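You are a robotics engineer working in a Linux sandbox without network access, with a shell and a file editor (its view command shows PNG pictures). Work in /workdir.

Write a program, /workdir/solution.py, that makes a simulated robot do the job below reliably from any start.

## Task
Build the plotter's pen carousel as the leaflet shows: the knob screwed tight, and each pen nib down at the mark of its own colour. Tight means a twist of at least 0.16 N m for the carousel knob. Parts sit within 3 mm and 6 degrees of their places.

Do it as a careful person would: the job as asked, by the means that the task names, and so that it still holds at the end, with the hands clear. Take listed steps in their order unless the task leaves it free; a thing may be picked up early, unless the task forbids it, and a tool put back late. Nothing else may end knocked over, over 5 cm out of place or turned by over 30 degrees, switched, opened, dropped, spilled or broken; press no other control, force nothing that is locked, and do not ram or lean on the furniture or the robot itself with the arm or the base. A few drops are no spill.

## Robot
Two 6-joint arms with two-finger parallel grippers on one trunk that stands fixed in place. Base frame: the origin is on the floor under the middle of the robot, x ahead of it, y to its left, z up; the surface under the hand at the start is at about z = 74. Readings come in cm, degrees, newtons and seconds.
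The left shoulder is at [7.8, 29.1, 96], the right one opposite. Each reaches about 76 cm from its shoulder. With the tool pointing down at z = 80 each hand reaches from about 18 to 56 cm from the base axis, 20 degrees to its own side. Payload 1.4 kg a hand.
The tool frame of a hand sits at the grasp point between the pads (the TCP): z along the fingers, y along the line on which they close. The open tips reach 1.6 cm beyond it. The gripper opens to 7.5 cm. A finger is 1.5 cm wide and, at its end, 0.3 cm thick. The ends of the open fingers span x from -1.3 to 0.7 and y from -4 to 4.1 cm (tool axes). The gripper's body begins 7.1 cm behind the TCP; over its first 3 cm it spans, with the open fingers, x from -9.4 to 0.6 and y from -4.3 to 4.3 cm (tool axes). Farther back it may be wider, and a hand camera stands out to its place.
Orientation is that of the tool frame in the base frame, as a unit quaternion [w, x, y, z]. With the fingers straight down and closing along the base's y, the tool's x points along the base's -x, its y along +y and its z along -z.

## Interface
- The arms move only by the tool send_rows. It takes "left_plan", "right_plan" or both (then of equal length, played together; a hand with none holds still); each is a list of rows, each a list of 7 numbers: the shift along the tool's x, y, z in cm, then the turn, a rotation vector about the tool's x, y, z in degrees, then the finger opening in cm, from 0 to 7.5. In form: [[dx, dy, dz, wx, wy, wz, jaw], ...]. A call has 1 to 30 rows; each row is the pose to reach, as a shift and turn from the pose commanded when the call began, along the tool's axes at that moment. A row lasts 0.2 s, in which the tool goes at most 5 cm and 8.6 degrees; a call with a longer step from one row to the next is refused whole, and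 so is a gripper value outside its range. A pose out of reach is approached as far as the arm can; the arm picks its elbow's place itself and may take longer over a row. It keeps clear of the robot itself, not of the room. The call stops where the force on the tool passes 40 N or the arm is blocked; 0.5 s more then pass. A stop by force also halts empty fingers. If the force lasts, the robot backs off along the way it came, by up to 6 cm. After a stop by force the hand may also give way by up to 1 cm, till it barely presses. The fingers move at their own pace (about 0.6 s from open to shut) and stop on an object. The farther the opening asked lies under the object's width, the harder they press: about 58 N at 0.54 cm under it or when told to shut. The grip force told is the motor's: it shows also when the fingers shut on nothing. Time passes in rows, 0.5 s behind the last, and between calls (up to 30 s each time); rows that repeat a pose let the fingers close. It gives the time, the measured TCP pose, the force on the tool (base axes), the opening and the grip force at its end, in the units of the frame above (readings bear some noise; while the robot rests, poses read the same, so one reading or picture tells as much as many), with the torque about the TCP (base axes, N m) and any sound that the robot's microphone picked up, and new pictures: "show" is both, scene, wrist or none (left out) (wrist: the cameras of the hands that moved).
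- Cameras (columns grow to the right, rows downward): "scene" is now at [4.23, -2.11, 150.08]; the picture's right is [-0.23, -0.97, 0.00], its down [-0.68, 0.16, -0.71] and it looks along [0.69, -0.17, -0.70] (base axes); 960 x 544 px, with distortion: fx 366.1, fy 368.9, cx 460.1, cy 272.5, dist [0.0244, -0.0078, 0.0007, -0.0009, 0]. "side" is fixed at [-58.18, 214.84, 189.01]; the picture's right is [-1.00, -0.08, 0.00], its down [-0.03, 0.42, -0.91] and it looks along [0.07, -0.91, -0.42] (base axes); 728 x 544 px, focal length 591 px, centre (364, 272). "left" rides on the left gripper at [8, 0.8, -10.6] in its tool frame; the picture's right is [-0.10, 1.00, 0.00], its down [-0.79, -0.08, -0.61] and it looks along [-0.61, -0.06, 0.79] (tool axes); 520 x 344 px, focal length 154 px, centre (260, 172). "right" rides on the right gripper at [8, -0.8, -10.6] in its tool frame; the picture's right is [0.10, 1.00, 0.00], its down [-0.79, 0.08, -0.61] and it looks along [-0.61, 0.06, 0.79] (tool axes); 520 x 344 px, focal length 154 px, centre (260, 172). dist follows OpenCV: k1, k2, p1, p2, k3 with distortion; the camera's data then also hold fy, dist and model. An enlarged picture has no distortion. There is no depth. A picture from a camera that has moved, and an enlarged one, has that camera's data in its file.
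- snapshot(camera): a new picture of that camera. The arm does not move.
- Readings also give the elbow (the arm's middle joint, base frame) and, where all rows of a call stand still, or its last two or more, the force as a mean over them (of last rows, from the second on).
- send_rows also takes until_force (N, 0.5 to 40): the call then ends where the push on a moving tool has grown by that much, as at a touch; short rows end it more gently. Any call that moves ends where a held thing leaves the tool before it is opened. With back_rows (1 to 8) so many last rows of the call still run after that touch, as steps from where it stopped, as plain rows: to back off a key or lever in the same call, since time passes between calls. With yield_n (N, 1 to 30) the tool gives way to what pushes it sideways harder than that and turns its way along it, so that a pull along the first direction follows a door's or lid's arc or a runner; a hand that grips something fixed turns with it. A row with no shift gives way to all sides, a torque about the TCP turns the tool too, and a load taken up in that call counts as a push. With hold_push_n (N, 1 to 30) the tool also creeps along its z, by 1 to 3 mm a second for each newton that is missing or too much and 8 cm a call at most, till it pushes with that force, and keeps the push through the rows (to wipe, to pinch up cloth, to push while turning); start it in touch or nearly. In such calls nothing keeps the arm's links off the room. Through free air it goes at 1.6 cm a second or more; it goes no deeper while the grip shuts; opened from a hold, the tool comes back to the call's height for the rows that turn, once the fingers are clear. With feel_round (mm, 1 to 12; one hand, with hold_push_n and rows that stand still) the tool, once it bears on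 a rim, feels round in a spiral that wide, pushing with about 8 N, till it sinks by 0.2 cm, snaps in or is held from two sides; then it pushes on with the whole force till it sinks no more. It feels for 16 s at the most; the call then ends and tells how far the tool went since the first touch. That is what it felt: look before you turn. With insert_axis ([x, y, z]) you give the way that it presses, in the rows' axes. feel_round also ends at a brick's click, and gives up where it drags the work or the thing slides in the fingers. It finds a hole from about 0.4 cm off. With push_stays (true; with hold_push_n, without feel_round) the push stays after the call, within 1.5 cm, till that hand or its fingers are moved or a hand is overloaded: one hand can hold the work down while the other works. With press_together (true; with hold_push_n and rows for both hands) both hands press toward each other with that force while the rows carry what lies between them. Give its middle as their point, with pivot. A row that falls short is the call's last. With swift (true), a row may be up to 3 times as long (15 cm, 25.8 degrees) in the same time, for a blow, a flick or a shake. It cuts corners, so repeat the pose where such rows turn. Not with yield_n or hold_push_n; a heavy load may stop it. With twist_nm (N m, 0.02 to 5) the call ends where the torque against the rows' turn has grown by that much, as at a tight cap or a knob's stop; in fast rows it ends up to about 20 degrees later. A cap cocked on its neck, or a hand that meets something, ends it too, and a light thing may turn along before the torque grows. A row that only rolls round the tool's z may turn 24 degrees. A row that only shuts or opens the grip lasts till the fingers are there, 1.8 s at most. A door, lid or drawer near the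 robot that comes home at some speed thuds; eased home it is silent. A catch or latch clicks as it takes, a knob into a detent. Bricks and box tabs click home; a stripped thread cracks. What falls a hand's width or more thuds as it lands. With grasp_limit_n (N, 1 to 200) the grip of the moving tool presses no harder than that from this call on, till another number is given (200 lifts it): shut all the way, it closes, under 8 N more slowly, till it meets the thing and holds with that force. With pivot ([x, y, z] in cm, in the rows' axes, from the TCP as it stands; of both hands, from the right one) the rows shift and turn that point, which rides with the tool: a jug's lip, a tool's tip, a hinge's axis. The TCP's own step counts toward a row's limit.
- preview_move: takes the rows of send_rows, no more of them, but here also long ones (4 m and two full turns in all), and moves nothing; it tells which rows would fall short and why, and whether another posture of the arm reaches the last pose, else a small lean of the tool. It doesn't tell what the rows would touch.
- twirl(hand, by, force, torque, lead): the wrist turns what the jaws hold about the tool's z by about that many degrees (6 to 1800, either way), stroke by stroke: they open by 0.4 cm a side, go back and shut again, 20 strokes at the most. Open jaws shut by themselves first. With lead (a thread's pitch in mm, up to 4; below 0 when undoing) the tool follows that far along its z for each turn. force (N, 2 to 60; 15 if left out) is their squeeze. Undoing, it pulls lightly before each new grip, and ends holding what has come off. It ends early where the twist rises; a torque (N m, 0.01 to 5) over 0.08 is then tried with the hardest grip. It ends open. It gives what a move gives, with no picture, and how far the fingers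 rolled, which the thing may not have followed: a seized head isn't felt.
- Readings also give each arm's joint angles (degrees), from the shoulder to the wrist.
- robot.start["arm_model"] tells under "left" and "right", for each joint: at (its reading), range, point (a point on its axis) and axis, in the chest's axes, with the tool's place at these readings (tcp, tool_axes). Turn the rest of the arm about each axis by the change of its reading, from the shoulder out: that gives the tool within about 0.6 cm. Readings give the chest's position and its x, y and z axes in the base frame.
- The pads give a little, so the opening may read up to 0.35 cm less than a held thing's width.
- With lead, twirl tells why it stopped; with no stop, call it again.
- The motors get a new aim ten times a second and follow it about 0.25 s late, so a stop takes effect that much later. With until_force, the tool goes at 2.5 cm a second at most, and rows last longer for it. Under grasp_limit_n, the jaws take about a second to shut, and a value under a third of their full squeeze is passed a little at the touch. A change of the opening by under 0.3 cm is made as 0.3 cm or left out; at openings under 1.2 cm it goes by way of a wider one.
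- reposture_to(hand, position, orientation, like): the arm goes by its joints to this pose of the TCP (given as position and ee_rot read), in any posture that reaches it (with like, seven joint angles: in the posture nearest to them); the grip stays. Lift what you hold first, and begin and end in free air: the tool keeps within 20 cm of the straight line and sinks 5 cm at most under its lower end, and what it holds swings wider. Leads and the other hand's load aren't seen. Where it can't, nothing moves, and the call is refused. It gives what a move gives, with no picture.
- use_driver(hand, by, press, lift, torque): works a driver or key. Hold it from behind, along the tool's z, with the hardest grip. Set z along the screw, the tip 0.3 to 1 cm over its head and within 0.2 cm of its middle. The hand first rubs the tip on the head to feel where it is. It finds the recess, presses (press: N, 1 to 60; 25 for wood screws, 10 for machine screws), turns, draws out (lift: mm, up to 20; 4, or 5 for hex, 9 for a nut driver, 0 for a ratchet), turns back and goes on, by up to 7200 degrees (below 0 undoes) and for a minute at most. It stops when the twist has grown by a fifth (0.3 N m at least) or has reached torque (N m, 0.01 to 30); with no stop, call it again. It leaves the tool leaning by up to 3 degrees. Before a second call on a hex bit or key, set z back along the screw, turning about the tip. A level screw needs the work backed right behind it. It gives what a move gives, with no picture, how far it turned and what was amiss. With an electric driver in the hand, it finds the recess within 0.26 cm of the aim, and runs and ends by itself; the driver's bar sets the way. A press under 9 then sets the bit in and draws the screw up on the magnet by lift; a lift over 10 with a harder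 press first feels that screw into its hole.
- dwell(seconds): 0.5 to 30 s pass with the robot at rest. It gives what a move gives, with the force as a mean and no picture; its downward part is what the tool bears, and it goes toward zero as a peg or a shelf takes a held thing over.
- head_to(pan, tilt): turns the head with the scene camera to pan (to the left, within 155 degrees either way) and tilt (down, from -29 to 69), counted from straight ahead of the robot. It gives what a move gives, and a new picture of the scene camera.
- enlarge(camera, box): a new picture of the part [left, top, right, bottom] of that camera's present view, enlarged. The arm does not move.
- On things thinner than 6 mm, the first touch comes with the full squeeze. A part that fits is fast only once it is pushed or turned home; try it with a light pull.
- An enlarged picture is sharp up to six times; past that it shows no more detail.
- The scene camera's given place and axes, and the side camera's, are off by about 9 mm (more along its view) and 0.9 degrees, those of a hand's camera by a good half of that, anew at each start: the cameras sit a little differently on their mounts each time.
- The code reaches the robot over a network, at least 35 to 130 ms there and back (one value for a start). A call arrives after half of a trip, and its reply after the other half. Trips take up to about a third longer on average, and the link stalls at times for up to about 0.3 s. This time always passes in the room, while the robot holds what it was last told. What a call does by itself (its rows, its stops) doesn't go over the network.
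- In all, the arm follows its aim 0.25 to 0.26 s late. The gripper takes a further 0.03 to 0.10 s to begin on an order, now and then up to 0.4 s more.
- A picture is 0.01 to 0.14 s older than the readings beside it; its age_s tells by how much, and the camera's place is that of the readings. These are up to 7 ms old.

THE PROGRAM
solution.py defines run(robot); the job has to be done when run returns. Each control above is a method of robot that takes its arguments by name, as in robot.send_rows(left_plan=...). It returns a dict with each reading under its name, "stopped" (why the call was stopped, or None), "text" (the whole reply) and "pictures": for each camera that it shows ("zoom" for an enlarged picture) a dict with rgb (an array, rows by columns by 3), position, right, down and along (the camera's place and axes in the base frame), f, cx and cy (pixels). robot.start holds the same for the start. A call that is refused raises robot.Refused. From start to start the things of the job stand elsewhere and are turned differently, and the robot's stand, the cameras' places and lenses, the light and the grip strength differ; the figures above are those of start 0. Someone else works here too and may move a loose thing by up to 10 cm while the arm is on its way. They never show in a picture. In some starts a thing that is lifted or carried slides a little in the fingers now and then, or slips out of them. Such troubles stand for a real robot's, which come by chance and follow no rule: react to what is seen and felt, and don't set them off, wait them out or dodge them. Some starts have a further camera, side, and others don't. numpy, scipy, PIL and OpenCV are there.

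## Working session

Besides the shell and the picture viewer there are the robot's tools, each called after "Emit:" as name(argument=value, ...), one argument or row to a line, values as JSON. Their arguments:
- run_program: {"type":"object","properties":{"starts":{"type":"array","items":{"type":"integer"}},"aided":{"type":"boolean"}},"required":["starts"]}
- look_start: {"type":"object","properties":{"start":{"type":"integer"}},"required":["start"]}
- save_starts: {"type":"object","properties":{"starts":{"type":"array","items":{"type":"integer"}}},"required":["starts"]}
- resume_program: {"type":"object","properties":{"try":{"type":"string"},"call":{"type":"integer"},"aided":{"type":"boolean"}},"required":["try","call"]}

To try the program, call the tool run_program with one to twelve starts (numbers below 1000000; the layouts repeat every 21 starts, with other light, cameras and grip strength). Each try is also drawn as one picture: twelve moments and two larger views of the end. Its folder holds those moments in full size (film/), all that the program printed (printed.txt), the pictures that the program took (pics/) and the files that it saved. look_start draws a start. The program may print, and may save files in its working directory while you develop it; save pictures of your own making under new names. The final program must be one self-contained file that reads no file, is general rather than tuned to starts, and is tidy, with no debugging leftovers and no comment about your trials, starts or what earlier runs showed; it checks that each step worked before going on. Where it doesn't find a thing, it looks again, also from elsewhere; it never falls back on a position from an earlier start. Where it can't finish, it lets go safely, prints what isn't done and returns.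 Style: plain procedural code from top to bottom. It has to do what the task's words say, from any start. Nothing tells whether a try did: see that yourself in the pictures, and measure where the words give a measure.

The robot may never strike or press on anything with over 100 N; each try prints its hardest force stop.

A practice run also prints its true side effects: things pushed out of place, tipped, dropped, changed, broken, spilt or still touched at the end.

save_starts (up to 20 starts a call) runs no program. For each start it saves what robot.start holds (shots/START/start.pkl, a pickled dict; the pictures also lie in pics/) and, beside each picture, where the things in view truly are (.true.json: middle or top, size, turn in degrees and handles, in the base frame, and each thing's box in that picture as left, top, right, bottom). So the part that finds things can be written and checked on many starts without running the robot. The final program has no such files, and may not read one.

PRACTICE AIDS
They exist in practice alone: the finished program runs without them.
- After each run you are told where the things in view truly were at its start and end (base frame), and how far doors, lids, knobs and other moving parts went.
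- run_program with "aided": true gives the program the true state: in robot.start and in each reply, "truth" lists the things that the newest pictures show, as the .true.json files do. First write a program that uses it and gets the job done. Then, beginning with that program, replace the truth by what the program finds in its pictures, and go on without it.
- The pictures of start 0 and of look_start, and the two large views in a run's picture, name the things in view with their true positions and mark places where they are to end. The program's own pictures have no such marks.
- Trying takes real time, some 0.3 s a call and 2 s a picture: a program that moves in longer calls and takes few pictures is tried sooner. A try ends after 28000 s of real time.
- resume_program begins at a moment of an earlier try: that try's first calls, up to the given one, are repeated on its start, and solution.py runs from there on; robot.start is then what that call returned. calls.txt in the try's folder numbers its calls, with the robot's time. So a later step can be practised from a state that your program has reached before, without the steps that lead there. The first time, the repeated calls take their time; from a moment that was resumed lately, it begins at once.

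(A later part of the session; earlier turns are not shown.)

```bash
cd /workdir && ls && wc -l solution.py src/*.py && cat build.sh && cat src/c_robot.py
```

```text
armerr.py
ba.py
build.sh
camcorr.pkl
caps.pkl
caps.py
devlib.py
dr.py
ed.py
eng.py
feas.py
fitbase.py
fitparts.py
kin.py
lay.pkl
lg
lib.py
mm.py
old
ov.py
pics
plan2.py
plan3.py
plantest.py
reach.py
runs
shots
sim.py
solution.py
src
st.py
start0
t_cand.py
t_fing.py
t_head.py
t_like.py
t_seat.py
tab.py
  1551 solution.py
   280 src/a_geometry.py
   293 src/b_vision.py
   495 src/c_robot.py
   483 src/d_job.py
    79 src/dev.py
    14 src/x1.py
    29 src/x2.py
    19 src/x3.py
    18 src/x4.py
    34 src/x5.py
     1 src/x6.py
  3296 total
#!/bin/bash
cd /workdir; cat src/a_geometry.py src/b_vision.py src/c_robot.py src/d_job.py "$@" > solution.py && python3 -c "import ast;exec(open('solution.py').read())"

# --------------------------------------------------------------- the robot

state = {}      # the robot, its lenses, the head's view and its last overview
readings = {}   # the robot's newest readings
arms = {}       # for each hand: its calibration, its jaw and what it holds
scene = {}      # where each thing is
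seated = []     # the base and the parts that sit on it
by_head = set()  # the things that only the head's camera has placed so far
doubts = []     # where the present part was thought to be, in vain
failed = []     # the tool's poses at which gripping it has not worked

SHOULDER = {hand: np.array([6, 30 * SIDE[hand], 96]) for hand in HANDS}
FRONT = 16.5                    # of the bar that carries the arms
WRIST = (-4.4, 0, -16.63)       # in the tool's frame
PAD = np.array([0, 0, .9])      # the point between the fingertips that takes a part
FINGER = [(.55, 1.55, .3), (-.55, 1.55, .3), (-1.5, .6, .4), (.6, -.4, .6), (-2.6, -.9, .6),
          (.6, -3.4, 1.9), (-5.6, -3.5, .6), (.6, -6, 2.8), (-9.4, -5.4, 1), (-9.4, -7, 2.8)]


def call(control, **arguments):
    reply = getattr(state["robot"], control)(**arguments)
    readings.update(reply)
    follow_hands()
    return reply


def follow_hands():
    for hand, arm in arms.items():
        if arm["held"]:
            scene[arm["held"]] = tool_pose(hand) @ arm["hold"]


def read_pose(hand):
    w, x, y, z = readings[hand + "_ee_rot"]
    return pose(Rotation.from_quat([x, y, z, w]).as_matrix(), readings[hand + "_position"])


def corrected(hand, reading):
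    """Where the tool is at a reading, given the error that its camera has shown."""
    return rise(-arms[hand]["sag"]) @ reading @ pose(arms[hand]["twist"])


def tool_pose(hand):
    return corrected(hand, read_pose(hand))


def as_read(hand, goal):
    return rise(arms[hand]["sag"]) @ goal @ pose(arms[hand]["twist"].T)


def correct_tool(hand, change):
    true, read = change @ tool_pose(hand), read_pose(hand)
    arms[hand].update(sag=read[2, 3] - true[2, 3], twist=read[:3, :3].T @ true[:3, :3])
    follow_hands()


def correct_head(error):
    """Shifts the head's views sideways, with all that they alone have placed."""
    change = shift(error * (1, 1, 0))
    state["head error"] = change @ state["head error"]
    state["overview"]["view"] = change @ state["overview"]["view"]
    scene.update(moved(scene, by_head, change))


def pointing(heading, pitch):
    """A tool that points down, its fingertips pitched toward the heading."""
    return spin(heading) @ turn([0, 180 - pitch, 0])


def from_shoulder(hand, point):
    return (point - SHOULDER[hand])[:2]


def outward(hand, point):
    return bearing(from_shoulder(hand, point))


def aside(hand, goal):
    """How far the tool is turned away from the arm's own direction."""
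    return (bearing(goal[:3, 1]) - 90 - outward(hand, goal[:3, 3]) + 180) % 360 - 180


def joints(hand, goal):
    """The arm's joint angles at a pose, from the shoulder out; the elbow's is 0 beyond its reach."""
    goal = as_read(hand, goal)
    wrist = apply(goal, WRIST) - SHOULDER[hand]
    local = spin(-bearing(wrist)) @ goal[:3, :3]
    pitch = np.degrees(np.arctan2(local[0, 2], local[2, 2])) % 360
    local = turn([0, -pitch, 0]) @ local
    sway = np.degrees(np.arctan2(-local[1, 2], local[2, 2]))
    roll = bearing((turn([-sway, 0, 0]) @ local)[:, 0])
    span = np.array([wrist[2], norm(wrist[:2]) - 2]) - polar(7.4, pitch)
    bend = np.degrees(np.arccos(np.clip((span @ span - 26.4 ** 2 - 25.22 ** 2) / (2 * 26.4 * 25.22), -1, 1)))
    shoulder = bearing(span) - bearing((26.4, 0) + polar(25.22, bend))
    return np.array([bearing(wrist), shoulder, bend, pitch - shoulder - bend - 13.76, sway, roll])


def tool_at(hand, angles):
    """The pose that goes with the arm's joint angles."""
    yaw, shoulder, bend, flex, sway, roll = angles
    pitch = shoulder + bend + flex + 13.76
    up, out = polar(26.4, shoulder) + polar(25.22, shoulder + bend) + polar(7.4, pitch)
    rotation = spin(yaw) @ turn([0, pitch, 0]) @ turn([sway, 0, 0]) @ spin(roll)
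    return corrected(hand, pose(rotation, SHOULDER[hand] + (*polar(out + 2, yaw), up) - rotation @ WRIST))


def reachable(hand, goal, least_bend=18):
    """Whether the arm can take a pose, clear of the trunk and with some travel to spare."""
    wrist = apply(as_read(hand, goal), WRIST)
    if min(norm(from_shoulder(hand, goal[:3, 3])) - 24, norm(from_shoulder(hand, wrist)) - 19.5,
           norm(wrist[:2]) - 23) < 0:
        return False
    _, shoulder, bend, flex, sway, roll = joints(hand, goal)
    return least_bend < bend < 155 and shoulder > -80 and abs(flex) < 83 and abs(sway) < 72 and abs(roll) < 112


def within_reach(hand, goal, limit=15):
    """A pose on the way, drawn toward the shoulder or away from it as far as the arm needs."""
    away = np.array([*polar(1, outward(hand, goal[:3, 3])), 0])
    options = (shift(away * step) @ goal for step in sorted(np.arange(-limit, limit + .1, limit / 20), key=abs))
    return next((option for option in options if reachable(hand, option, 28)), goal)


def lifted(hand, place, height):
    """A pose raised about straight up, or else by the shoulder alone."""
    if height < .1:
        return place
    goal = within_reach(hand, rise(height) @ place, .6 * height)
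    if reachable(hand, goal):
        return goal
    angle = np.degrees(height / norm(from_shoulder(hand, place[:3, 3])))
    return tool_at(hand, joints(hand, place) - (0, angle, 0, 0, 0, 0))


def finger_points(jaw, sides=(-1, 1)):
    return np.array([(x, side * (jaw / 2 + out), z)
                     for side in sides for x, z, thick in FINGER for out in (0, thick)])


def camera_points(hand):
    """The corners of the hand's camera and points on its stalk, in the tool's frame."""
    cube = [(a, b, c - 1.25) for a in (-1.25, 0, 1.25) for b in (-1.25, 1.25) for c in (-1.25, 1.25)]
    cube = apply(arms[hand]["mount"], cube)
    return np.vstack([cube, np.linspace((-1.4, 0, -12), cube.mean(0), 7)])


def clearance(points, ignore, grow=0.0):
    """The least distance of the points from the things on the table and the tote to their left."""
    room = np.full(points.shape[:-1], 99.0)
    for name, place in scene.items():
        if name not in ignore:
            room = np.minimum(room, distance_to(name, place, points, grow))
    if "left rack" in scene:
        beside = scene["left rack"][1, 3] + 15 - points[..., 1]
        room = np.minimum(room, np.maximum(beside, points[..., 2] - TABLE - 7))
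    return room.min(-1)


def room_for(hand, goal, jaw, ignore):
    """The room round the fingers and the camera with the tool at a pose."""
    fingers, camera = apply(goal, finger_points(jaw)), apply(goal, camera_points(hand))
    racks = [name for name in scene if "rack" in name]
    return min(clearance(fingers, ignore + racks) + .5, clearance(fingers + UP * 2, ignore) + .5,
               clearance(camera, ignore), camera[:, 2].min() - TABLE, camera[:, 0].min() - FRONT)


def straight(hand, start, end, shares):
    return [blend(start, end, share) for share in shares]


def by_joints(hand, start, end, shares):
    first, last = joints(hand, start), joints(hand, end)
    return [tool_at(hand, first + share * (last - first)) for share in shares]


def paced(hand, goal, stride, route):
    """Poses, one for each row, that start and end gently and hurry neither the tool nor a joint."""
    start, shares = tool_pose(hand), np.linspace(0, 1, 25)
    way = route(hand, start, goal, shares)
    turned = abs(np.diff([joints(hand, place) for place in way], axis=0)) / (6, 3, 3, 6, 6, 6)
    gone = np.array([gap(*piece) for piece in zip(way, way[1:])]) / (stride, 5.2)
    effort = np.cumsum([0, *np.hstack([turned, gone]).max(1)])
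    eased = (1 - np.cos(np.linspace(0, np.pi, int(effort[-1]) + 2)[1:])) / 2
    return route(hand, start, goal, np.interp(eased * effort[-1], effort, shares)) + [goal]


def glide(hand, goal, jaw=None, stride=2.5, route=straight, **options):
    """Moves the tool to a pose; tells what stopped it."""
    arm, path, origin = arms[hand], paced(hand, goal, stride, route), read_pose(hand)
    arm["jaw"] = arm["jaw"] if jaw is None else jaw
    for first in range(0, len(path), 30):
        steps = [inv(origin) @ as_read(hand, place) for place in path[first:first + 30]]
        rows = [[*step[:3, 3].tolist(), *turn_vector(step[:3, :3]).tolist(), float(arm["jaw"])]
                for step in steps]
        reply = call("send_rows", **{hand + "_plan": rows}, **options)
        origin = origin @ steps[-1]
        stopped, short = reply["stopped"] or "", gap(read_pose(hand), origin)[0]
        if short > 3.5 or stopped and not ("blocked" in stopped and short < .8):
            return stopped or "it fell short"
    return None


def move(hand, goal, **options):
    stopped = glide(hand, goal, **options)
    if stopped:
        raise RuntimeError(f"the {hand} hand did not get there: {stopped}")


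def settle(hand, goal, **options):
    """Moves the tool to a pose and takes up what the soft joints leave over."""
    for slack in (1, 1.3, 2, 3, 4):
        move(hand, goal, **options)
        distance, angle = gap(tool_pose(hand), goal)
        if distance < .15 * slack and angle < .7 * slack:
            return


def fly(hand, goal, jaw=None):
    """Moves the tool to a pose by the lowest way that clears all the things."""
    start, arm = tool_pose(hand), arms[hand]
    body = [finger_points(7.5), finger_points(readings[hand + "_opening"]), camera_points(hand)]
    room, floor = (3, TABLE + 1.5) if arm["held"] else (3.5, TABLE + 8)
    if arm["held"]:
        body.append(hull(arm["held"], arm["hold"]))
    for level in min(start[2, 3], goal[2, 3]) + np.arange(0, 22, 1.0):
        ends = [lifted(hand, end, level - end[2, 3]) for end in (start, goal)]
        way = by_joints(hand, *ends, np.linspace(0, 1, 40))
        swept = np.vstack([apply(place, np.vstack(body)) for place in way])
        if clearance(swept, [arm["held"]], 1.2) > room and swept[:, 2].min() > floor:
            break
    if ends[0] is not start:
        move(hand, ends[0])
    move(hand, ends[1], jaw=jaw, stride=2 if arm["held"] else 3, route=by_joints)
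    if ends[1] is not goal:
        move(hand, goal)


def set_jaw(hand, jaw, **options):
    arms[hand]["jaw"] = jaw
    call("send_rows", **{hand + "_plan": [[0, 0, 0, 0, 0, 0, float(jaw)]] * 3}, **options)


def park(hand):
    goal = pose(pointing(55 * SIDE[hand], 10), (22, 54 * SIDE[hand], 100))
    if gap(tool_pose(hand), goal)[0] > 5:
        fly(hand, goal)


def travel(hand, goal, jaw=None):
    """Takes the other hand out of the way, and this one to a pose."""
    park("left" if hand == "right" else "right")
    fly(hand, goal, jaw)


# ----------------------------------------------------------------- looking

def title(name):
    return name + " pen" if name in PENS else name


def camera_view(shot):
    axes = np.stack([shot["right"], shot["down"], shot["along"]], 1)
    return pose(Rotation.from_matrix(axes).as_matrix(), shot["position"])


def photograph(camera, points, margin):
    """An enlarged picture that holds the points, with a margin round them."""
    view = state["head error"] @ state["head"] if camera == "scene" else tool_pose(camera) @ arms[camera]["mount"]
    lens = dict(state["lenses"][camera], view=view)
    pixels, size = project(lens, points).clip(0, lens["size"]), lens["size"]
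    spare = margin * lens["f"] / norm(points - view[:3, 3], axis=1).min()
    half = size * np.clip(((np.ptp(pixels, axis=0) / 2 + spare) / size).max(), 1 / 12, .5)
    centre = ((pixels.min(0) + pixels.max(0)) / 2).clip(half, size - half)
    box = np.hstack([centre - half, centre + half]).round().astype(int).tolist()
    picture = prepare(call("enlarge", camera=camera, box=box)["pictures"]["zoom"], view)
    if camera != "scene":
        for side in (-1, 1):
            finger = apply(tool_pose(camera), finger_points(readings[camera + "_opening"], [side]))
            paint_out(picture["free"], project(picture, finger), 0, 3)
    return picture


def depth_guesses(picture, point, depths):
    way = point - picture["view"][:3, 3]
    return [shift(way / norm(way) * depth) for depth in depths]


def look_at(hand, names, reach, turns=((0, 0, 0),)):
    """The move of the named things to where a hand's camera sees them, and its score."""
    name, place = names[0], scene[names[0]]
    picture, point = photograph(hand, hull(name, place), reach + .3), middle(name, place)
    steps = int(min(reach, 2.5) / .8)
    spins = [turn(place[:3, 2] * angle) for angle in ((0, 10, -10) if name == "knob" else (0,))]
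    guesses = [deeper @ about(turn(vector) @ spun, point) for vector in turns for spun in spins
               for deeper in depth_guesses(picture, point, .8 * np.arange(-steps, steps + 1))]
    change, score = locate(picture, scene, names, guesses, reach, (4, reach))
    if .2 < score < .62:
        change, score = polish(picture, scene, names, change, score)
    if name in PENS and arms[hand]["held"] != name:
        if share_seen(scene, name, apply(change @ place, CAP), picture["view"][:3, 3], .2) > .6:
            score *= cap_shows(picture, change @ place, name)
    elif name == "base" and reach > 2:
        score *= best_spin(picture, change @ place) == 0
    return change, score


def calibrate_camera(hand):
    """Finds from the fingertips how the hand's camera sits on its mount."""
    for x, y, heading in ((31, 18, -55), (31, 26, -80), (33, 30, 0)):
        travel(hand, pose(pointing(heading * SIDE[hand], 0), (x, y * SIDE[hand], TABLE + 13)), 7.5)
        fingers = {"fingers": tool_pose(hand)}
        picture = photograph(hand, apply(tool_pose(hand), SHAPES["fingers"]["edges"][:, :3]), 1.4)
        picture["free"][:] = 1
        guesses = depth_guesses(picture, tool_pose(hand)[:3, 3], np.arange(-1.75, 1.8, .25))
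        change, score = locate(picture, fingers, ["fingers"], guesses, 1.5, (.3, .5))
        if score > .55:
            arms[hand].update(mount=inv(tool_pose(hand)) @ inv(change) @ picture["view"], calibrated=True)
            return
    raise RuntimeError(f"the {hand} camera does not show its fingertips")


def note_sighting(names, change):
    """Moves things to where a hand has seen them. A small miss of the head's tells its error."""
    name = names[0]
    miss = middle(name, change @ scene[name]) - middle(name, scene[name])
    scene.update(moved(scene, names, change))
    if name in by_head:
        by_head.remove(name)
        if norm(miss[:2]) < (4 if name == "base" else 2):
            correct_head(miss)


def sight_base(hand, reach):
    """Looks at the carousel, which stands level on the table, and corrects the hand's pose by it."""
    change, score = look_at(hand, seated, reach)
    if score < .5:
        wider = look_at(hand, seated, 4, [(0, 0, yaw) for yaw in range(-18, 19, 6)])
        change, score = max((change, score), wider, key=lambda fit: fit[1])
    if score < .4:
        raise RuntimeError("the base is not where it was")
    untwist = swing(change[:3, :3] @ scene["base"][:3, 2], UP)
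    if reach > 1 and norm(turn_vector(change[:3, :3])) < 8:
        untwist = swing(scene["base"][:3, 2], UP) @ change[:3, :3].T
    level = about(untwist, tool_pose(hand)[:3, 3])
    level = rise(TABLE - (level @ change @ scene["base"])[2, 3]) @ level
    note_sighting(seated, level @ change)
    correct_tool(hand, level)


def sight_part(hand, name, reach):
    """Updates the place of a part, loose or held, from a hand's camera."""
    change, score = look_at(hand, [name], reach)
    if score < .45:
        leans = [(*polar(tilt, angle), 0) for tilt in (9, 20) for angle in range(0, 360, 60)]
        wider = look_at(hand, [name], reach + 2, [(0, 0, 0)] + leans)
        change, score = max((change, score), wider, key=lambda fit: fit[1])
    if score < .33 or not is_possible(name, change @ scene[name]):
        doubts.append(middle(name, scene[name]))
        raise RuntimeError(f"the {title(name)} is not where it was")
    note_sighting([name], change)
    if arms[hand]["held"] == name:
        arms[hand]["hold"] = inv(tool_pose(hand)) @ scene[name]


def view_carousel(hand):
    """Takes a hand to where its camera shows the whole carousel, and looks at it."""
    if not arms[hand]["calibrated"]:
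        calibrate_camera(hand)
    centre = scene["base"][:3, 3]
    heading, back = outward(hand, centre), max(4, norm(from_shoulder(hand, centre)) - 50)
    goal = pose(pointing(heading, 25), (*(centre[:2] - polar(back, heading)), TABLE + 15))
    travel(hand, within_reach(hand, goal), 7.5)
    sight_base(hand, 3)


def view_with_free_hands():
    """Checks the free hands against the carousel, the nearer one last; gives that one."""
    free = sorted((hand for hand in HANDS if not arms[hand]["held"]),
                  key=lambda hand: -norm(from_shoulder(hand, scene["base"][:3, 3])))
    for hand in free:
        view_carousel(hand)
    return free[-1]


def resting(picture, name, place):
    """A part's pose, set on the table or in a rack where it has been seen about that low."""
    upright = place[2, 2] > .995
    floor = TABLE + (0 if name == "base" else 1.9 if name in PENS and place[2, 2] > .9 else .4)
    lowered = rested(picture, name, place, floor)
    if name == "base" or gap(place, lowered)[0] < 3:
        place = lowered
    if name == "base" or upright and name != "disc":
        place = about(swing(place[:3, 2], UP), middle(name, place)) @ place
    return place


def close_up(camera, point, pictures):
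    """A picture with a point well within it: one of those at hand, or else a new one."""
    for picture in pictures:
        if (abs(project(picture, point) / picture["size"] - .5) < (.36, .22)).all():
            return picture
    pictures.append(photograph(camera, point[None], 9))
    return pictures[-1]


def is_possible(name, place):
    """Whether a pose keeps a part out of the carousel's body, and a pen out of the other pens."""
    if name == "base" or "base" not in scene:
        return True
    beside, above, lean = misfit(name, place)
    core = apply(place, shape_of(name)["middle"] * np.linspace(.2, 1.8, 7)[:, None])
    if name in PENS and any(norm(core[3] - middle(other, scene[other])) < 1.1
                            for other in PENS if other != name and other in scene):
        return False
    if beside < 1.5 and above > -1.2 or name in PENS and lean < 12 and above > -1.2:
        return True
    return all(distance_to(other, scene[other], core, -.8).min() > 0 for other in seated if other != name)


def search(camera, names):
    """Looks for the named parts all over a camera's view; gives those it did not find."""
    overview, pictures, missing = photograph(camera, AREA, 2), [], list(names)
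    if camera == "scene":
        state["overview"] = overview
    for name in names:
        group = list(seated) if name == "base" else [name]
        known = {other: place for other, place in scene.items() if other not in missing + group}
        trial, best = {**known, **{part: scene.get(part, np.eye(4)) for part in group}}, (None, .4)
        rotations = [np.eye(3)] if name in PENS and "left rack" not in scene else attitudes(name)
        for point in candidates(overview, known, name, scene.get(name)):
            picture = close_up(camera, point, pictures)
            place, score = recognise(picture, trial, group, point, rotations)
            if is_possible(name, place):
                place = resting(picture, name, place)
                score *= .75 ** sum(norm(middle(name, place) - doubt) < 2.5 for doubt in doubts)
                best = max(best, (place, score), key=lambda fit: fit[1])
            if best[1] > .47:
                break
        if best[0] is not None:
            scene.update(moved({part: trial[part] for part in group}, group, best[0] @ inv(trial[name])))
            missing.remove(name)
            (by_head.add if camera == "scene" else by_head.discard)(name)
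    return missing


def lookouts(names):
    """Hands and poses for looking down where the parts last were, then all over the table."""
    spots = [(scene[name][:2, 3], off) for name in names if name in scene for off in (-55, 55, 0)]
    for spot, off in spots + [(spot, 0) for spot in product((58, 38), (-48, -18, 12))]:
        point = np.array([*spot, TABLE + 17])
        hand = min(HANDS, key=lambda hand: norm(from_shoulder(hand, point)))
        goal = within_reach(hand, pose(pointing(outward(hand, point) + off, 15), point))
        if reachable(hand, goal) and not arms[hand]["held"]:
            yield hand, goal


def survey(names):
    """Finds the named parts anew: with the head turned this way and that, then with the hands' cameras."""
    for hand in HANDS:
        park(hand)
    for pan, tilt in ((-12, 59), (-35, 55), (12, 55)):
        state["head"] = camera_view(call("head_to", pan=pan, tilt=tilt)["pictures"]["scene"])
        names = search("scene", names)
        if not names:
            return
    for hand, goal in lookouts(names):
        travel(hand, goal, 7.5)
        names = search(hand, names)
        if not names:
            return
    raise RuntimeError("not found: " + ", ".join(map(title, names)))


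def place_racks():
    """Each rack, with its board behind it, lies under its row of four pens."""
    feet = np.array(sorted((scene[name][:3, 3] for name in PENS), key=lambda foot: foot[1]))
    for hand, row in (("right", feet[:4]), ("left", feet[4:])):
        scene[hand + " rack"] = pose(spin(bearing(row[-1] - row[0]) - 90), (*row.mean(0)[:2], TABLE))
        by_head.add(hand + " rack")


def free_spot(wish, radius, ignore):
    """The point nearest to a wish at which the table is bare for a radius around."""
    picture = state["overview"]
    rgb = picture["rgb"] / picture["grey"]
    bare = (rgb.min(2) > .8 * rgb.max(2)) & (rgb.min(2) > .55)
    patch = np.array([(*polar(share * radius, angle), 0) for share in (.3, .7, 1) for angle in range(0, 360, 15)])
    steps = sorted(((x, y) for x in range(-8, 9) for y in range(-14, 15)), key=lambda step: np.hypot(*step))
    for step in steps:
        spot = np.array([*np.add(wish, step), TABLE])
        if (clearance(spot + patch, ignore) > 1
                and sample(bare.astype(np.float32), project(picture, spot + patch)).mean() > .85):
            return spot
    raise RuntimeError("no free room on the table")
```

```bash
cd /workdir && cat src/d_job.py
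```

```text
# ----------------------------------------------------- taking and putting down

def seat_of(name):
    """Where a part belongs in the base's frame, and how far above that it first meets the others."""
    if name in PENS:
        return (*CUPS[MARKS.index(name)], 1.5), 3.3
    return {"tube": ((0, 0, 1.4), 4.5), "disc": ((0, 0, 4.2), 1.7), "knob": ((0, 0, 6.0), 1.3)}[name]


def grip_of(name, style):
    """The point of a part that goes between the pads, and its width there."""
    form = shape_of(name)
    return (form["middle"], 2 * form["middle"][2]) if style == "endwise" else ((0, 0, form["grip"]), form["width"])


def wide(name, style="square"):
    """The jaw's opening for going round a part."""
    return min(7.5, grip_of(name, style)[1] + (1.6 if name in PENS else 2.6))


def grips(hand):
    return abs(readings[hand + "_opening"] - arms[hand]["width"]) < .55


def lean_of(hold):
    """The tool's pitch at which a held part stands upright."""
    return np.degrees(np.arctan2(-hold[0, 2], -hold[2, 2]))


def grasp_pose(name, rotation, style="square"):
    """The tool's pose for gripping a part, turned from a rotation: square to it, endwise, or free as given."""
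    place, closing = scene[name], rotation[:, 1]
    if name == "base":
        closing = max((place[:3, :3] @ spin(90 * i)[:, 0] for i in range(4)), key=closing.dot)
    elif style != "free":
        along = place[:3, 2] * (closing @ place[:3, 2])
        closing = along if style == "endwise" else closing - along
    rotation = swing(rotation[:, 1], closing / (norm(closing) + 1e-9)) @ rotation
    goal = pose(rotation, apply(place, grip_of(name, style)[0]) - rotation @ PAD)
    tips = apply(goal, finger_points(wide(name, style)))
    return rise(max(0, hull(name, place)[:, 2].min() + .2 - tips[:, 2].min())) @ goal


def suits(name, lean):
    """Whether a part held at this lean can be seen and set in; the knob is turned about the tool."""
    return abs(lean) < 3.5 if name == "knob" else -25 < lean < (42 if name == "tube" else 74)


def can_fit(hand, name, lean):
    """Whether the arm could set a part in that it holds at this lean."""
    if name == "base":
        return True
    point = apply(scene["base"], seat_of(name)[0]) + UP * shape_of(name)["grip"]
    goals = (pose(pointing(outward(hand, point) + off, lean), point) for off in (0, -40, 40))
    return suits(name, lean) and any(can_lift(hand, goal, 8) for goal in goals)


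def can_lift(hand, goal, height):
    return reachable(hand, goal) and reachable(hand, rise(height) @ goal)


def view_of(name, hand, grip):
    """How much of a part the hand's camera shows from a little above a grip."""
    eye = (rise(3) @ grasp_pose(name, *grip) @ arms[hand]["mount"])[:3, 3]
    return share_seen(scene, name, hull(name, scene[name])[::5], eye)


def plan_grasp(name):
    """The hand and the grip that take a part with the most room.

    A leaning tube rights itself in a free grip; a lying part may be taken by its ends."""
    point, tilt, options = middle(name, scene[name]), between(scene[name][:3, 2], UP), []
    styles = {"square": .7}
    if name == "tube" and 8 < tilt < 30:
        styles["free"] = 0
    if name not in ("base", "disc") and abs(tilt - 90) < 30:
        styles["endwise"] = -.3
    pitches = (*range(-30, 35, 5), *range(35, 58, 2))
    for hand, off, pitch, style in product(HANDS, range(-84, 85, 6), pitches, styles):
        rotation = pointing(outward(hand, point) + off, pitch)
        goal = grasp_pose(name, rotation, style)
        if between(rotation[:, 1], goal[:3, 1]) < (4 if name == "base" else 28) and can_lift(hand, goal, 4.6):
            room = room_for(hand, goal, wide(name, style), [name])
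            merit = min(room, 2.2) + 2 * min(room, 1) - 2 * (room < .7) + styles[style] - .004 * abs(off)
            merit -= sum(distance < 2.5 and angle < 25 for distance, angle in (gap(goal, old) for old in failed))
            if style == "endwise":
                merit -= 1 + .015 * abs(pitch - 15)
            else:
                lean = lean_of(inv(goal) @ scene[name])
                merit += .6 * can_fit(hand, name, lean) - .015 * abs(lean - (0 if name == "knob" else 20))
            options.append((merit, hand, (goal[:3, :3], style)))
    if not options:
        doubts.append(point)
        raise RuntimeError(f"the {title(name)} is out of reach")
    options = sorted(options, key=lambda option: -option[0])[:150]
    return max(options, key=lambda option: option[0] + 5 * min(view_of(name, *option[1:]), .45))[1:]


def sight(hand, name, reach):
    if name == "base":
        sight_base(hand, reach)
    else:
        sight_part(hand, name, reach)


def hover(name):
    """Looks at a part from a safe height over the best grip on it; gives the hand and the grip."""
    hand, grip = plan_grasp(name)
    for height in range(6, 15):
        goal = lifted(hand, grasp_pose(name, *grip), height)
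        if room_for(hand, goal, 7.5, []) > 2.2:
            break
    travel(hand, goal, 7.5)
    sight(hand, name, 3)
    return hand, grip


def reach_for(name):
    """Brings a hand's open fingers round a part, by eye; gives the hand and the style of its grip."""
    hand, grip = hover(name)
    goal = grasp_pose(name, *grip)
    if not can_lift(hand, goal, 4.6) or room_for(hand, goal, wide(name, grip[1]), [name]) < 1.5:
        hand, grip = hover(name)
    settle(hand, rise(2.8) @ grasp_pose(name, *grip), jaw=wide(name, grip[1]), until_force=TOUCH)
    sight(hand, name, .7)
    failed.append(grasp_pose(name, *grip))
    settle(hand, rise(2.6) @ grasp_pose(name, *grip))
    settle(hand, grasp_pose(name, *grip), until_force=TOUCH)
    return hand, grip[1]


def take(name):
    """Grips a part and lifts it clear; gives the hand that holds it."""
    hand, style = reach_for(name)
    point, arms[hand]["width"] = grip_of(name, style)
    set_jaw(hand, 0, grasp_limit_n=45 if name == "base" else 30)
    if not grips(hand):
        raise RuntimeError(f"the fingers missed the {title(name)}")
    failed.clear()
    hold = inv(tool_pose(hand)) @ scene[name]
    if style == "free":
        hold = about(swing(hold[:3, 2], hold[:3, 2] * (1, 0, 1)), apply(hold, point)) @ hold
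    arms[hand].update(held=name, hold=shift([0, -apply(hold, point)[1], 0]) @ hold)
    way = scene[name][:3, 2] * 4.6 if name in PENS and scene[name][2, 2] > .9 else UP * 2
    move(hand, shift(way) @ tool_pose(hand), stride=1)
    sight_part(hand, name, .8)
    return hand


def holder(name):
    return next((hand for hand in HANDS if arms[hand]["held"] == name), None)


def plan_put(hand, places, height):
    """Of several poses for the held part, the one with the best room and view, if the arm reaches any."""
    arm, options = arms[hand], []
    upper_half = shape_of(arm["held"])["middle"] * np.linspace(1.1, 2, 10)[:, None]
    for place in places:
        goal = place @ inv(arm["hold"])
        if can_lift(hand, goal, height):
            room = room_for(hand, goal, arm["width"] + 1, [arm["held"], "base"])
            view = share_seen(scene, arm["held"], apply(place, upper_half), (goal @ arm["mount"])[:3, 3], .5)
            if room > .55:
                options.append((min(room, 1.8) + 3 * min(view, .9) - .01 * abs(aside(hand, goal)), place))
    return max(options, key=lambda option: option[0])[1] if options else None


def all_round(position, step=6):
    return [pose(spin(angle), position) for angle in range(0, 360, step)]


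def let_go(hand):
    """Opens the fingers a little and lifts them off what they held."""
    arms[hand]["held"] = None
    set_jaw(hand, min(7.5, readings[hand + "_opening"] + 1.3))
    move(hand, rise(3.5) @ tool_pose(hand), stride=1.5)


def set_down(hand, place):
    """Lowers the held part until it bears on the table, and lets go."""
    arm = arms[hand]
    travel(hand, rise(2) @ place @ inv(arm["hold"]))
    with suppress(RuntimeError):
        sight_part(hand, arm["held"], .8)
    settle(hand, rise(1) @ place @ inv(arm["hold"]), until_force=TOUCH)
    glide(hand, rise(-.8) @ place @ inv(arm["hold"]), stride=.3, until_force=8)
    let_go(hand)


def stage(hand):
    """Sets the held part down near the arm, so that it can be taken better: upright, or lying top outward."""
    arm, options = arms[hand], []
    name, hold = arm["held"], arm["hold"]
    spot = free_spot((35, {"left": 14, "right": -25}[hand]), 6, [name])
    for heading in outward(hand, spot) + np.arange(-110, 111, 10):
        for pitch in [np.clip(lean_of(hold), -30, 50), *range(-30, 51, 5)]:
            place = pose(pointing(heading, pitch)) @ hold
            if place[2, 2] > .99:
                place = pose(swing(place[:3, 2], UP)) @ place
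            place = shift(spot - (*middle(name, place)[:2], hull(name, place)[:, 2].min())) @ place
            goal, tilt = place @ inv(hold), between(place[:3, 2], UP)
            if can_lift(hand, goal, 4):
                room = room_for(hand, goal, arm["width"] + 1.3, [name])
                merit = 20 * min(room, 1.5) - .02 * abs(aside(hand, goal))
                if tilt < 30 and name not in PENS:
                    merit += 200 - tilt
                else:
                    again = pose(pointing(bearing(place[:3, 2]), -30), apply(place, grip_of(name, "square")[0]))
                    merit += (30 * can_lift(hand, again, 8) + 10 * min(room_for(hand, again, 5, [name]), 3)
                              - abs(tilt - 92) - .1 * abs(aside(hand, again)))
                options.append((merit, place))
    if not options:
        raise RuntimeError(f"the {title(name)} cannot be set down")
    place = max(options, key=lambda option: option[0])[1]
    set_down(hand, place)
    scene[name] = place


# ------------------------------------------------------------------ the job

def bring_base():
    """Stands the base where both hands reach all of it."""
    if "base" in by_head:
        view_with_free_hands()
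    spot = free_spot((35, -6), 8, ["base"])
    hand = holder("base") or take("base")
    place = plan_put(hand, all_round(spot), 2)
    if place is None:
        raise RuntimeError("the base cannot be brought nearer")
    set_down(hand, place)
    sight_base(hand, 1.5)


def misfit(name, place=None):
    """How far a part lies beside its seat, how far above it, and how far it leans."""
    place = scene[name] if place is None else place
    away = place[:3, 3] - apply(scene["base"], seat_of(name)[0])
    return norm(away[:2]), away[2], between(place[:3, 2], UP)


def is_seated(name):
    beside, above, lean = misfit(name)
    return beside < .35 and abs(above) < .4 and lean < 5


def look_again(hand, name):
    """Looks at the carousel and at a part by it; gives the part's misfit."""
    sight_base(hand, .6)
    sight_part(hand, name, .6)
    return misfit(name)


def over_seat(hand, seat, height):
    """The tool's pose that holds its part at a height over a seat."""
    return rise(height) @ scene["base"] @ seat @ inv(arms[hand]["hold"])


def plan_seat(hand):
    """The seat, turned as suits the arm best, for the held part; None if it has to be taken anew."""
    name, hold = arms[hand]["held"], arms[hand]["hold"]
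    if abs(hold[1, 2]) > .5 or not suits(name, lean_of(hold)):
        return None
    seats = all_round(seat_of(name)[0], 90 if name == "disc" else 6)
    early = release_height(hand)
    place = plan_put(hand, [rise(early) @ scene["base"] @ seat for seat in seats], approach(name) - early)
    return None if place is None else inv(scene["base"]) @ rise(-early) @ place


def release_height(hand):
    """The knob stays on top of its stud. A pen held crosswise slides the last bit by itself."""
    if arms[hand]["held"] == "knob":
        return .8
    return 1.4 if arms[hand]["held"] in PENS and lean_of(arms[hand]["hold"]) > 45 else 0


def approach(name):
    """The height over its seat at which a part is clear of all else on the carousel."""
    return seat_of(name)[1] + (4.8 if name in PENS else 2.8)


def line_up(hand, seat):
    """Brings the held part exactly over its seat, by eye."""
    name = arms[hand]["held"]
    height = seat_of(name)[1] + .4
    for _ in range(6):
        settle(hand, over_seat(hand, seat, height), stride=1.5)
        beside, above, lean = look_again(hand, name)
        twist = gap(scene[name], scene["base"] @ seat)[1] if name == "disc" else 0
        if beside < .08 and abs(above - height) < .25 and max(lean, twist) < 1.2:
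            return


def lower(hand, seat):
    """Lowers the held part by stages; tells whether it went all the way."""
    name = arms[hand]["held"]
    entry, last = seat_of(name)[1], misfit(name)[1]
    end, force = release_height(hand), 8
    for _ in range(8):
        height = entry - .9 if last > entry - .4 else last - 1.9
        glide(hand, over_seat(hand, seat, max(height, end - .2)), stride=.4, until_force=force)
        above = look_again(hand, name)[1]
        if above < end + .15:
            return True
        if above > last - .25:
            if force > 20 or (force > 8 and above > entry - .6):
                return False
            force += 7
        last = above
    return False


def insert(name):
    """Takes a part, anew if need be, and lowers it into its seat; gives the hand, which still grips it."""
    for _ in range(5):
        hand = holder(name) or take(name)
        seat = plan_seat(hand)
        if seat is not None:
            break
        stage(hand)
    else:
        raise RuntimeError(f"no grip was found that suits the {title(name)}")
    steeper = turn([0, max(0, lean_of(arms[hand]["hold"]) - 42), 0])
    travel(hand, over_seat(hand, seat, approach(name)) @ pose(steeper))
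    sight_base(hand, 2)
    sight_part(hand, name, .8)
    settle(hand, over_seat(hand, seat, approach(name)))
    for _ in range(3):
        line_up(hand, seat)
        if lower(hand, seat):
            return hand
        move(hand, rise(seat_of(name)[1] + .6 - misfit(name)[1]) @ tool_pose(hand), stride=.6)
        look_again(hand, name)
    raise RuntimeError(f"the {title(name)} does not go in")


def on_stud():
    beside, above, lean = misfit("knob")
    return beside < .35 and above < 1.1 and lean < 5


def tighten(hand):
    """Screws the knob down its stud, two strokes at a time, until the twist has reached the torque."""
    arms[hand]["held"] = None
    rotation = pointing(bearing(tool_pose(hand)[:3, 1]) - 90, 0)
    for _ in range(25):
        reply = call("twirl", hand=hand, by=240, lead=1.25, force=15, torque=KNOB_TORQUE)
        set_jaw(hand, wide("knob"))
        move(hand, pose(rotation, tool_pose(hand)[:3, 3]))
        above = look_again(hand, "knob")[1]
        if not on_stud():
            raise RuntimeError("the knob came off its stud")
        if "rose to the torque" in (reply["stopped"] or "") and above < .15:
            return
        settle(hand, rise(-.25) @ grasp_pose("knob", rotation), until_force=TOUCH)
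        set_jaw(hand, SHAPES["knob"]["width"] + 1)
    raise RuntimeError("the knob does not come tight")


def fit_part(name):
    """Sets a part in, lets go of it and checks that it sits in its place."""
    if name == "knob":
        hand = reach_for(name)[0] if on_stud() and not holder(name) else insert(name)
        tighten(hand)
    elif is_seated(name) and not holder(name):
        return
    else:
        hand = insert(name)
    let_go(hand)
    scene[name] = rise(-misfit(name)[1]) @ scene[name]
    look_again(hand, name)
    if not is_seated(name):
        raise RuntimeError(f"the {title(name)} does not sit in its place")


def withdraw(hand):
    """Lifts a hand out of the work, with the part that it still holds."""
    arm = arms[hand]
    if arm["held"] and not grips(hand):
        arm["held"] = None
    if not arm["held"]:
        set_jaw(hand, min(7.5, readings[hand + "_opening"] + 1.3))
    if tool_pose(hand)[2, 3] < TABLE + 18:
        glide(hand, lifted(hand, tool_pose(hand), 3), stride=1)


def find_again(name):
    """After a mishap: clears the hands away and finds the carousel and the part anew."""
    for hand in HANDS:
        withdraw(hand)
    if holder(name):
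        try:
            sight_part(holder(name), name, 1.5)
        except RuntimeError:
            stage(holder(name))
    if holder("base"):
        return
    survey(["base"])
    hand = view_with_free_hands()
    if name == "base" or holder(name):
        return
    last, scene[name] = scene[name], scene["base"] @ shift(seat_of(name)[0])
    change, score = look_at(hand, [name], 1.6)
    scene[name] = change @ scene[name]
    if score < .45 or misfit(name)[0] > 1 or misfit(name)[1] < -.5:
        scene[name] = last
        survey([name])


def do_step(name, lost=False):
    """Does one step of the leaflet, trying again after a mishap."""
    doubts.clear()
    for _ in range(TRIES):
        try:
            if lost:
                find_again(name)
            if name == "base":
                bring_base()
            else:
                fit_part(name)
                seated.append(name)
            return
        except (RuntimeError, state["robot"].Refused) as trouble:
            print(f"{title(name)}: {trouble}; looking again")
            lost = True
    raise RuntimeError(f"the {title(name)} could not be set in place")


def check_pens():
    """Looks at the finished carousel from either side; gives the pens that are not seen in their cups."""
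    doubtful = list(PENS)
    for hand in HANDS[::-1]:
        if doubtful:
            view_carousel(hand)
        for name in list(doubtful):
            scene[name] = scene["base"] @ shift(seat_of(name)[0])
            change, score = look_at(hand, [name], .6)
            if score > .33 and norm(middle(name, change @ scene[name]) - middle(name, scene[name])) < .5:
                doubtful.remove(name)
    return doubtful


def clear_away(hand):
    """Sets down what a hand still holds and takes it out of the way."""
    try:
        withdraw(hand)
        if arms[hand]["held"]:
            stage(hand)
        park(hand)
    except (RuntimeError, state["robot"].Refused) as trouble:
        print(f"The {hand} hand could not be cleared away: {trouble}")


def begin(robot):
    for record in (readings, arms, scene, seated, by_head, failed):
        record.clear()
    state.update({"robot": robot, "lenses": {}, "head error": np.eye(4)})
    readings.update(robot.start)
    seated.append("base")
    for camera in ("scene",) + HANDS:
        shot = robot.start["pictures"][camera]
        state["lenses"][camera] = prepare(shot, camera_view(shot))
    for hand in HANDS:
        arms[hand] = {"mount": inv(read_pose(hand)) @ state["lenses"][hand]["view"], "calibrated": False,
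                      "sag": 0.0, "twist": np.eye(3), "jaw": 7.5, "held": None, "hold": None, "width": 0.0}


def run(robot):
    begin(robot)
    try:
        survey(("base", "disc") + PENS + ("knob", "tube"))
        place_racks()
        for name in STEPS:
            do_step(name)
        for name in check_pens():
            seated.remove(name)
            do_step(name, lost=True)
        print("The carousel is built.")
    except (RuntimeError, robot.Refused) as trouble:
        print(f"Stopped: {trouble}.")
        print("Not done:", ", ".join(title(name) for name in STEPS if name not in seated) or "the last check")
    for hand in HANDS:
        clear_away(hand)
```

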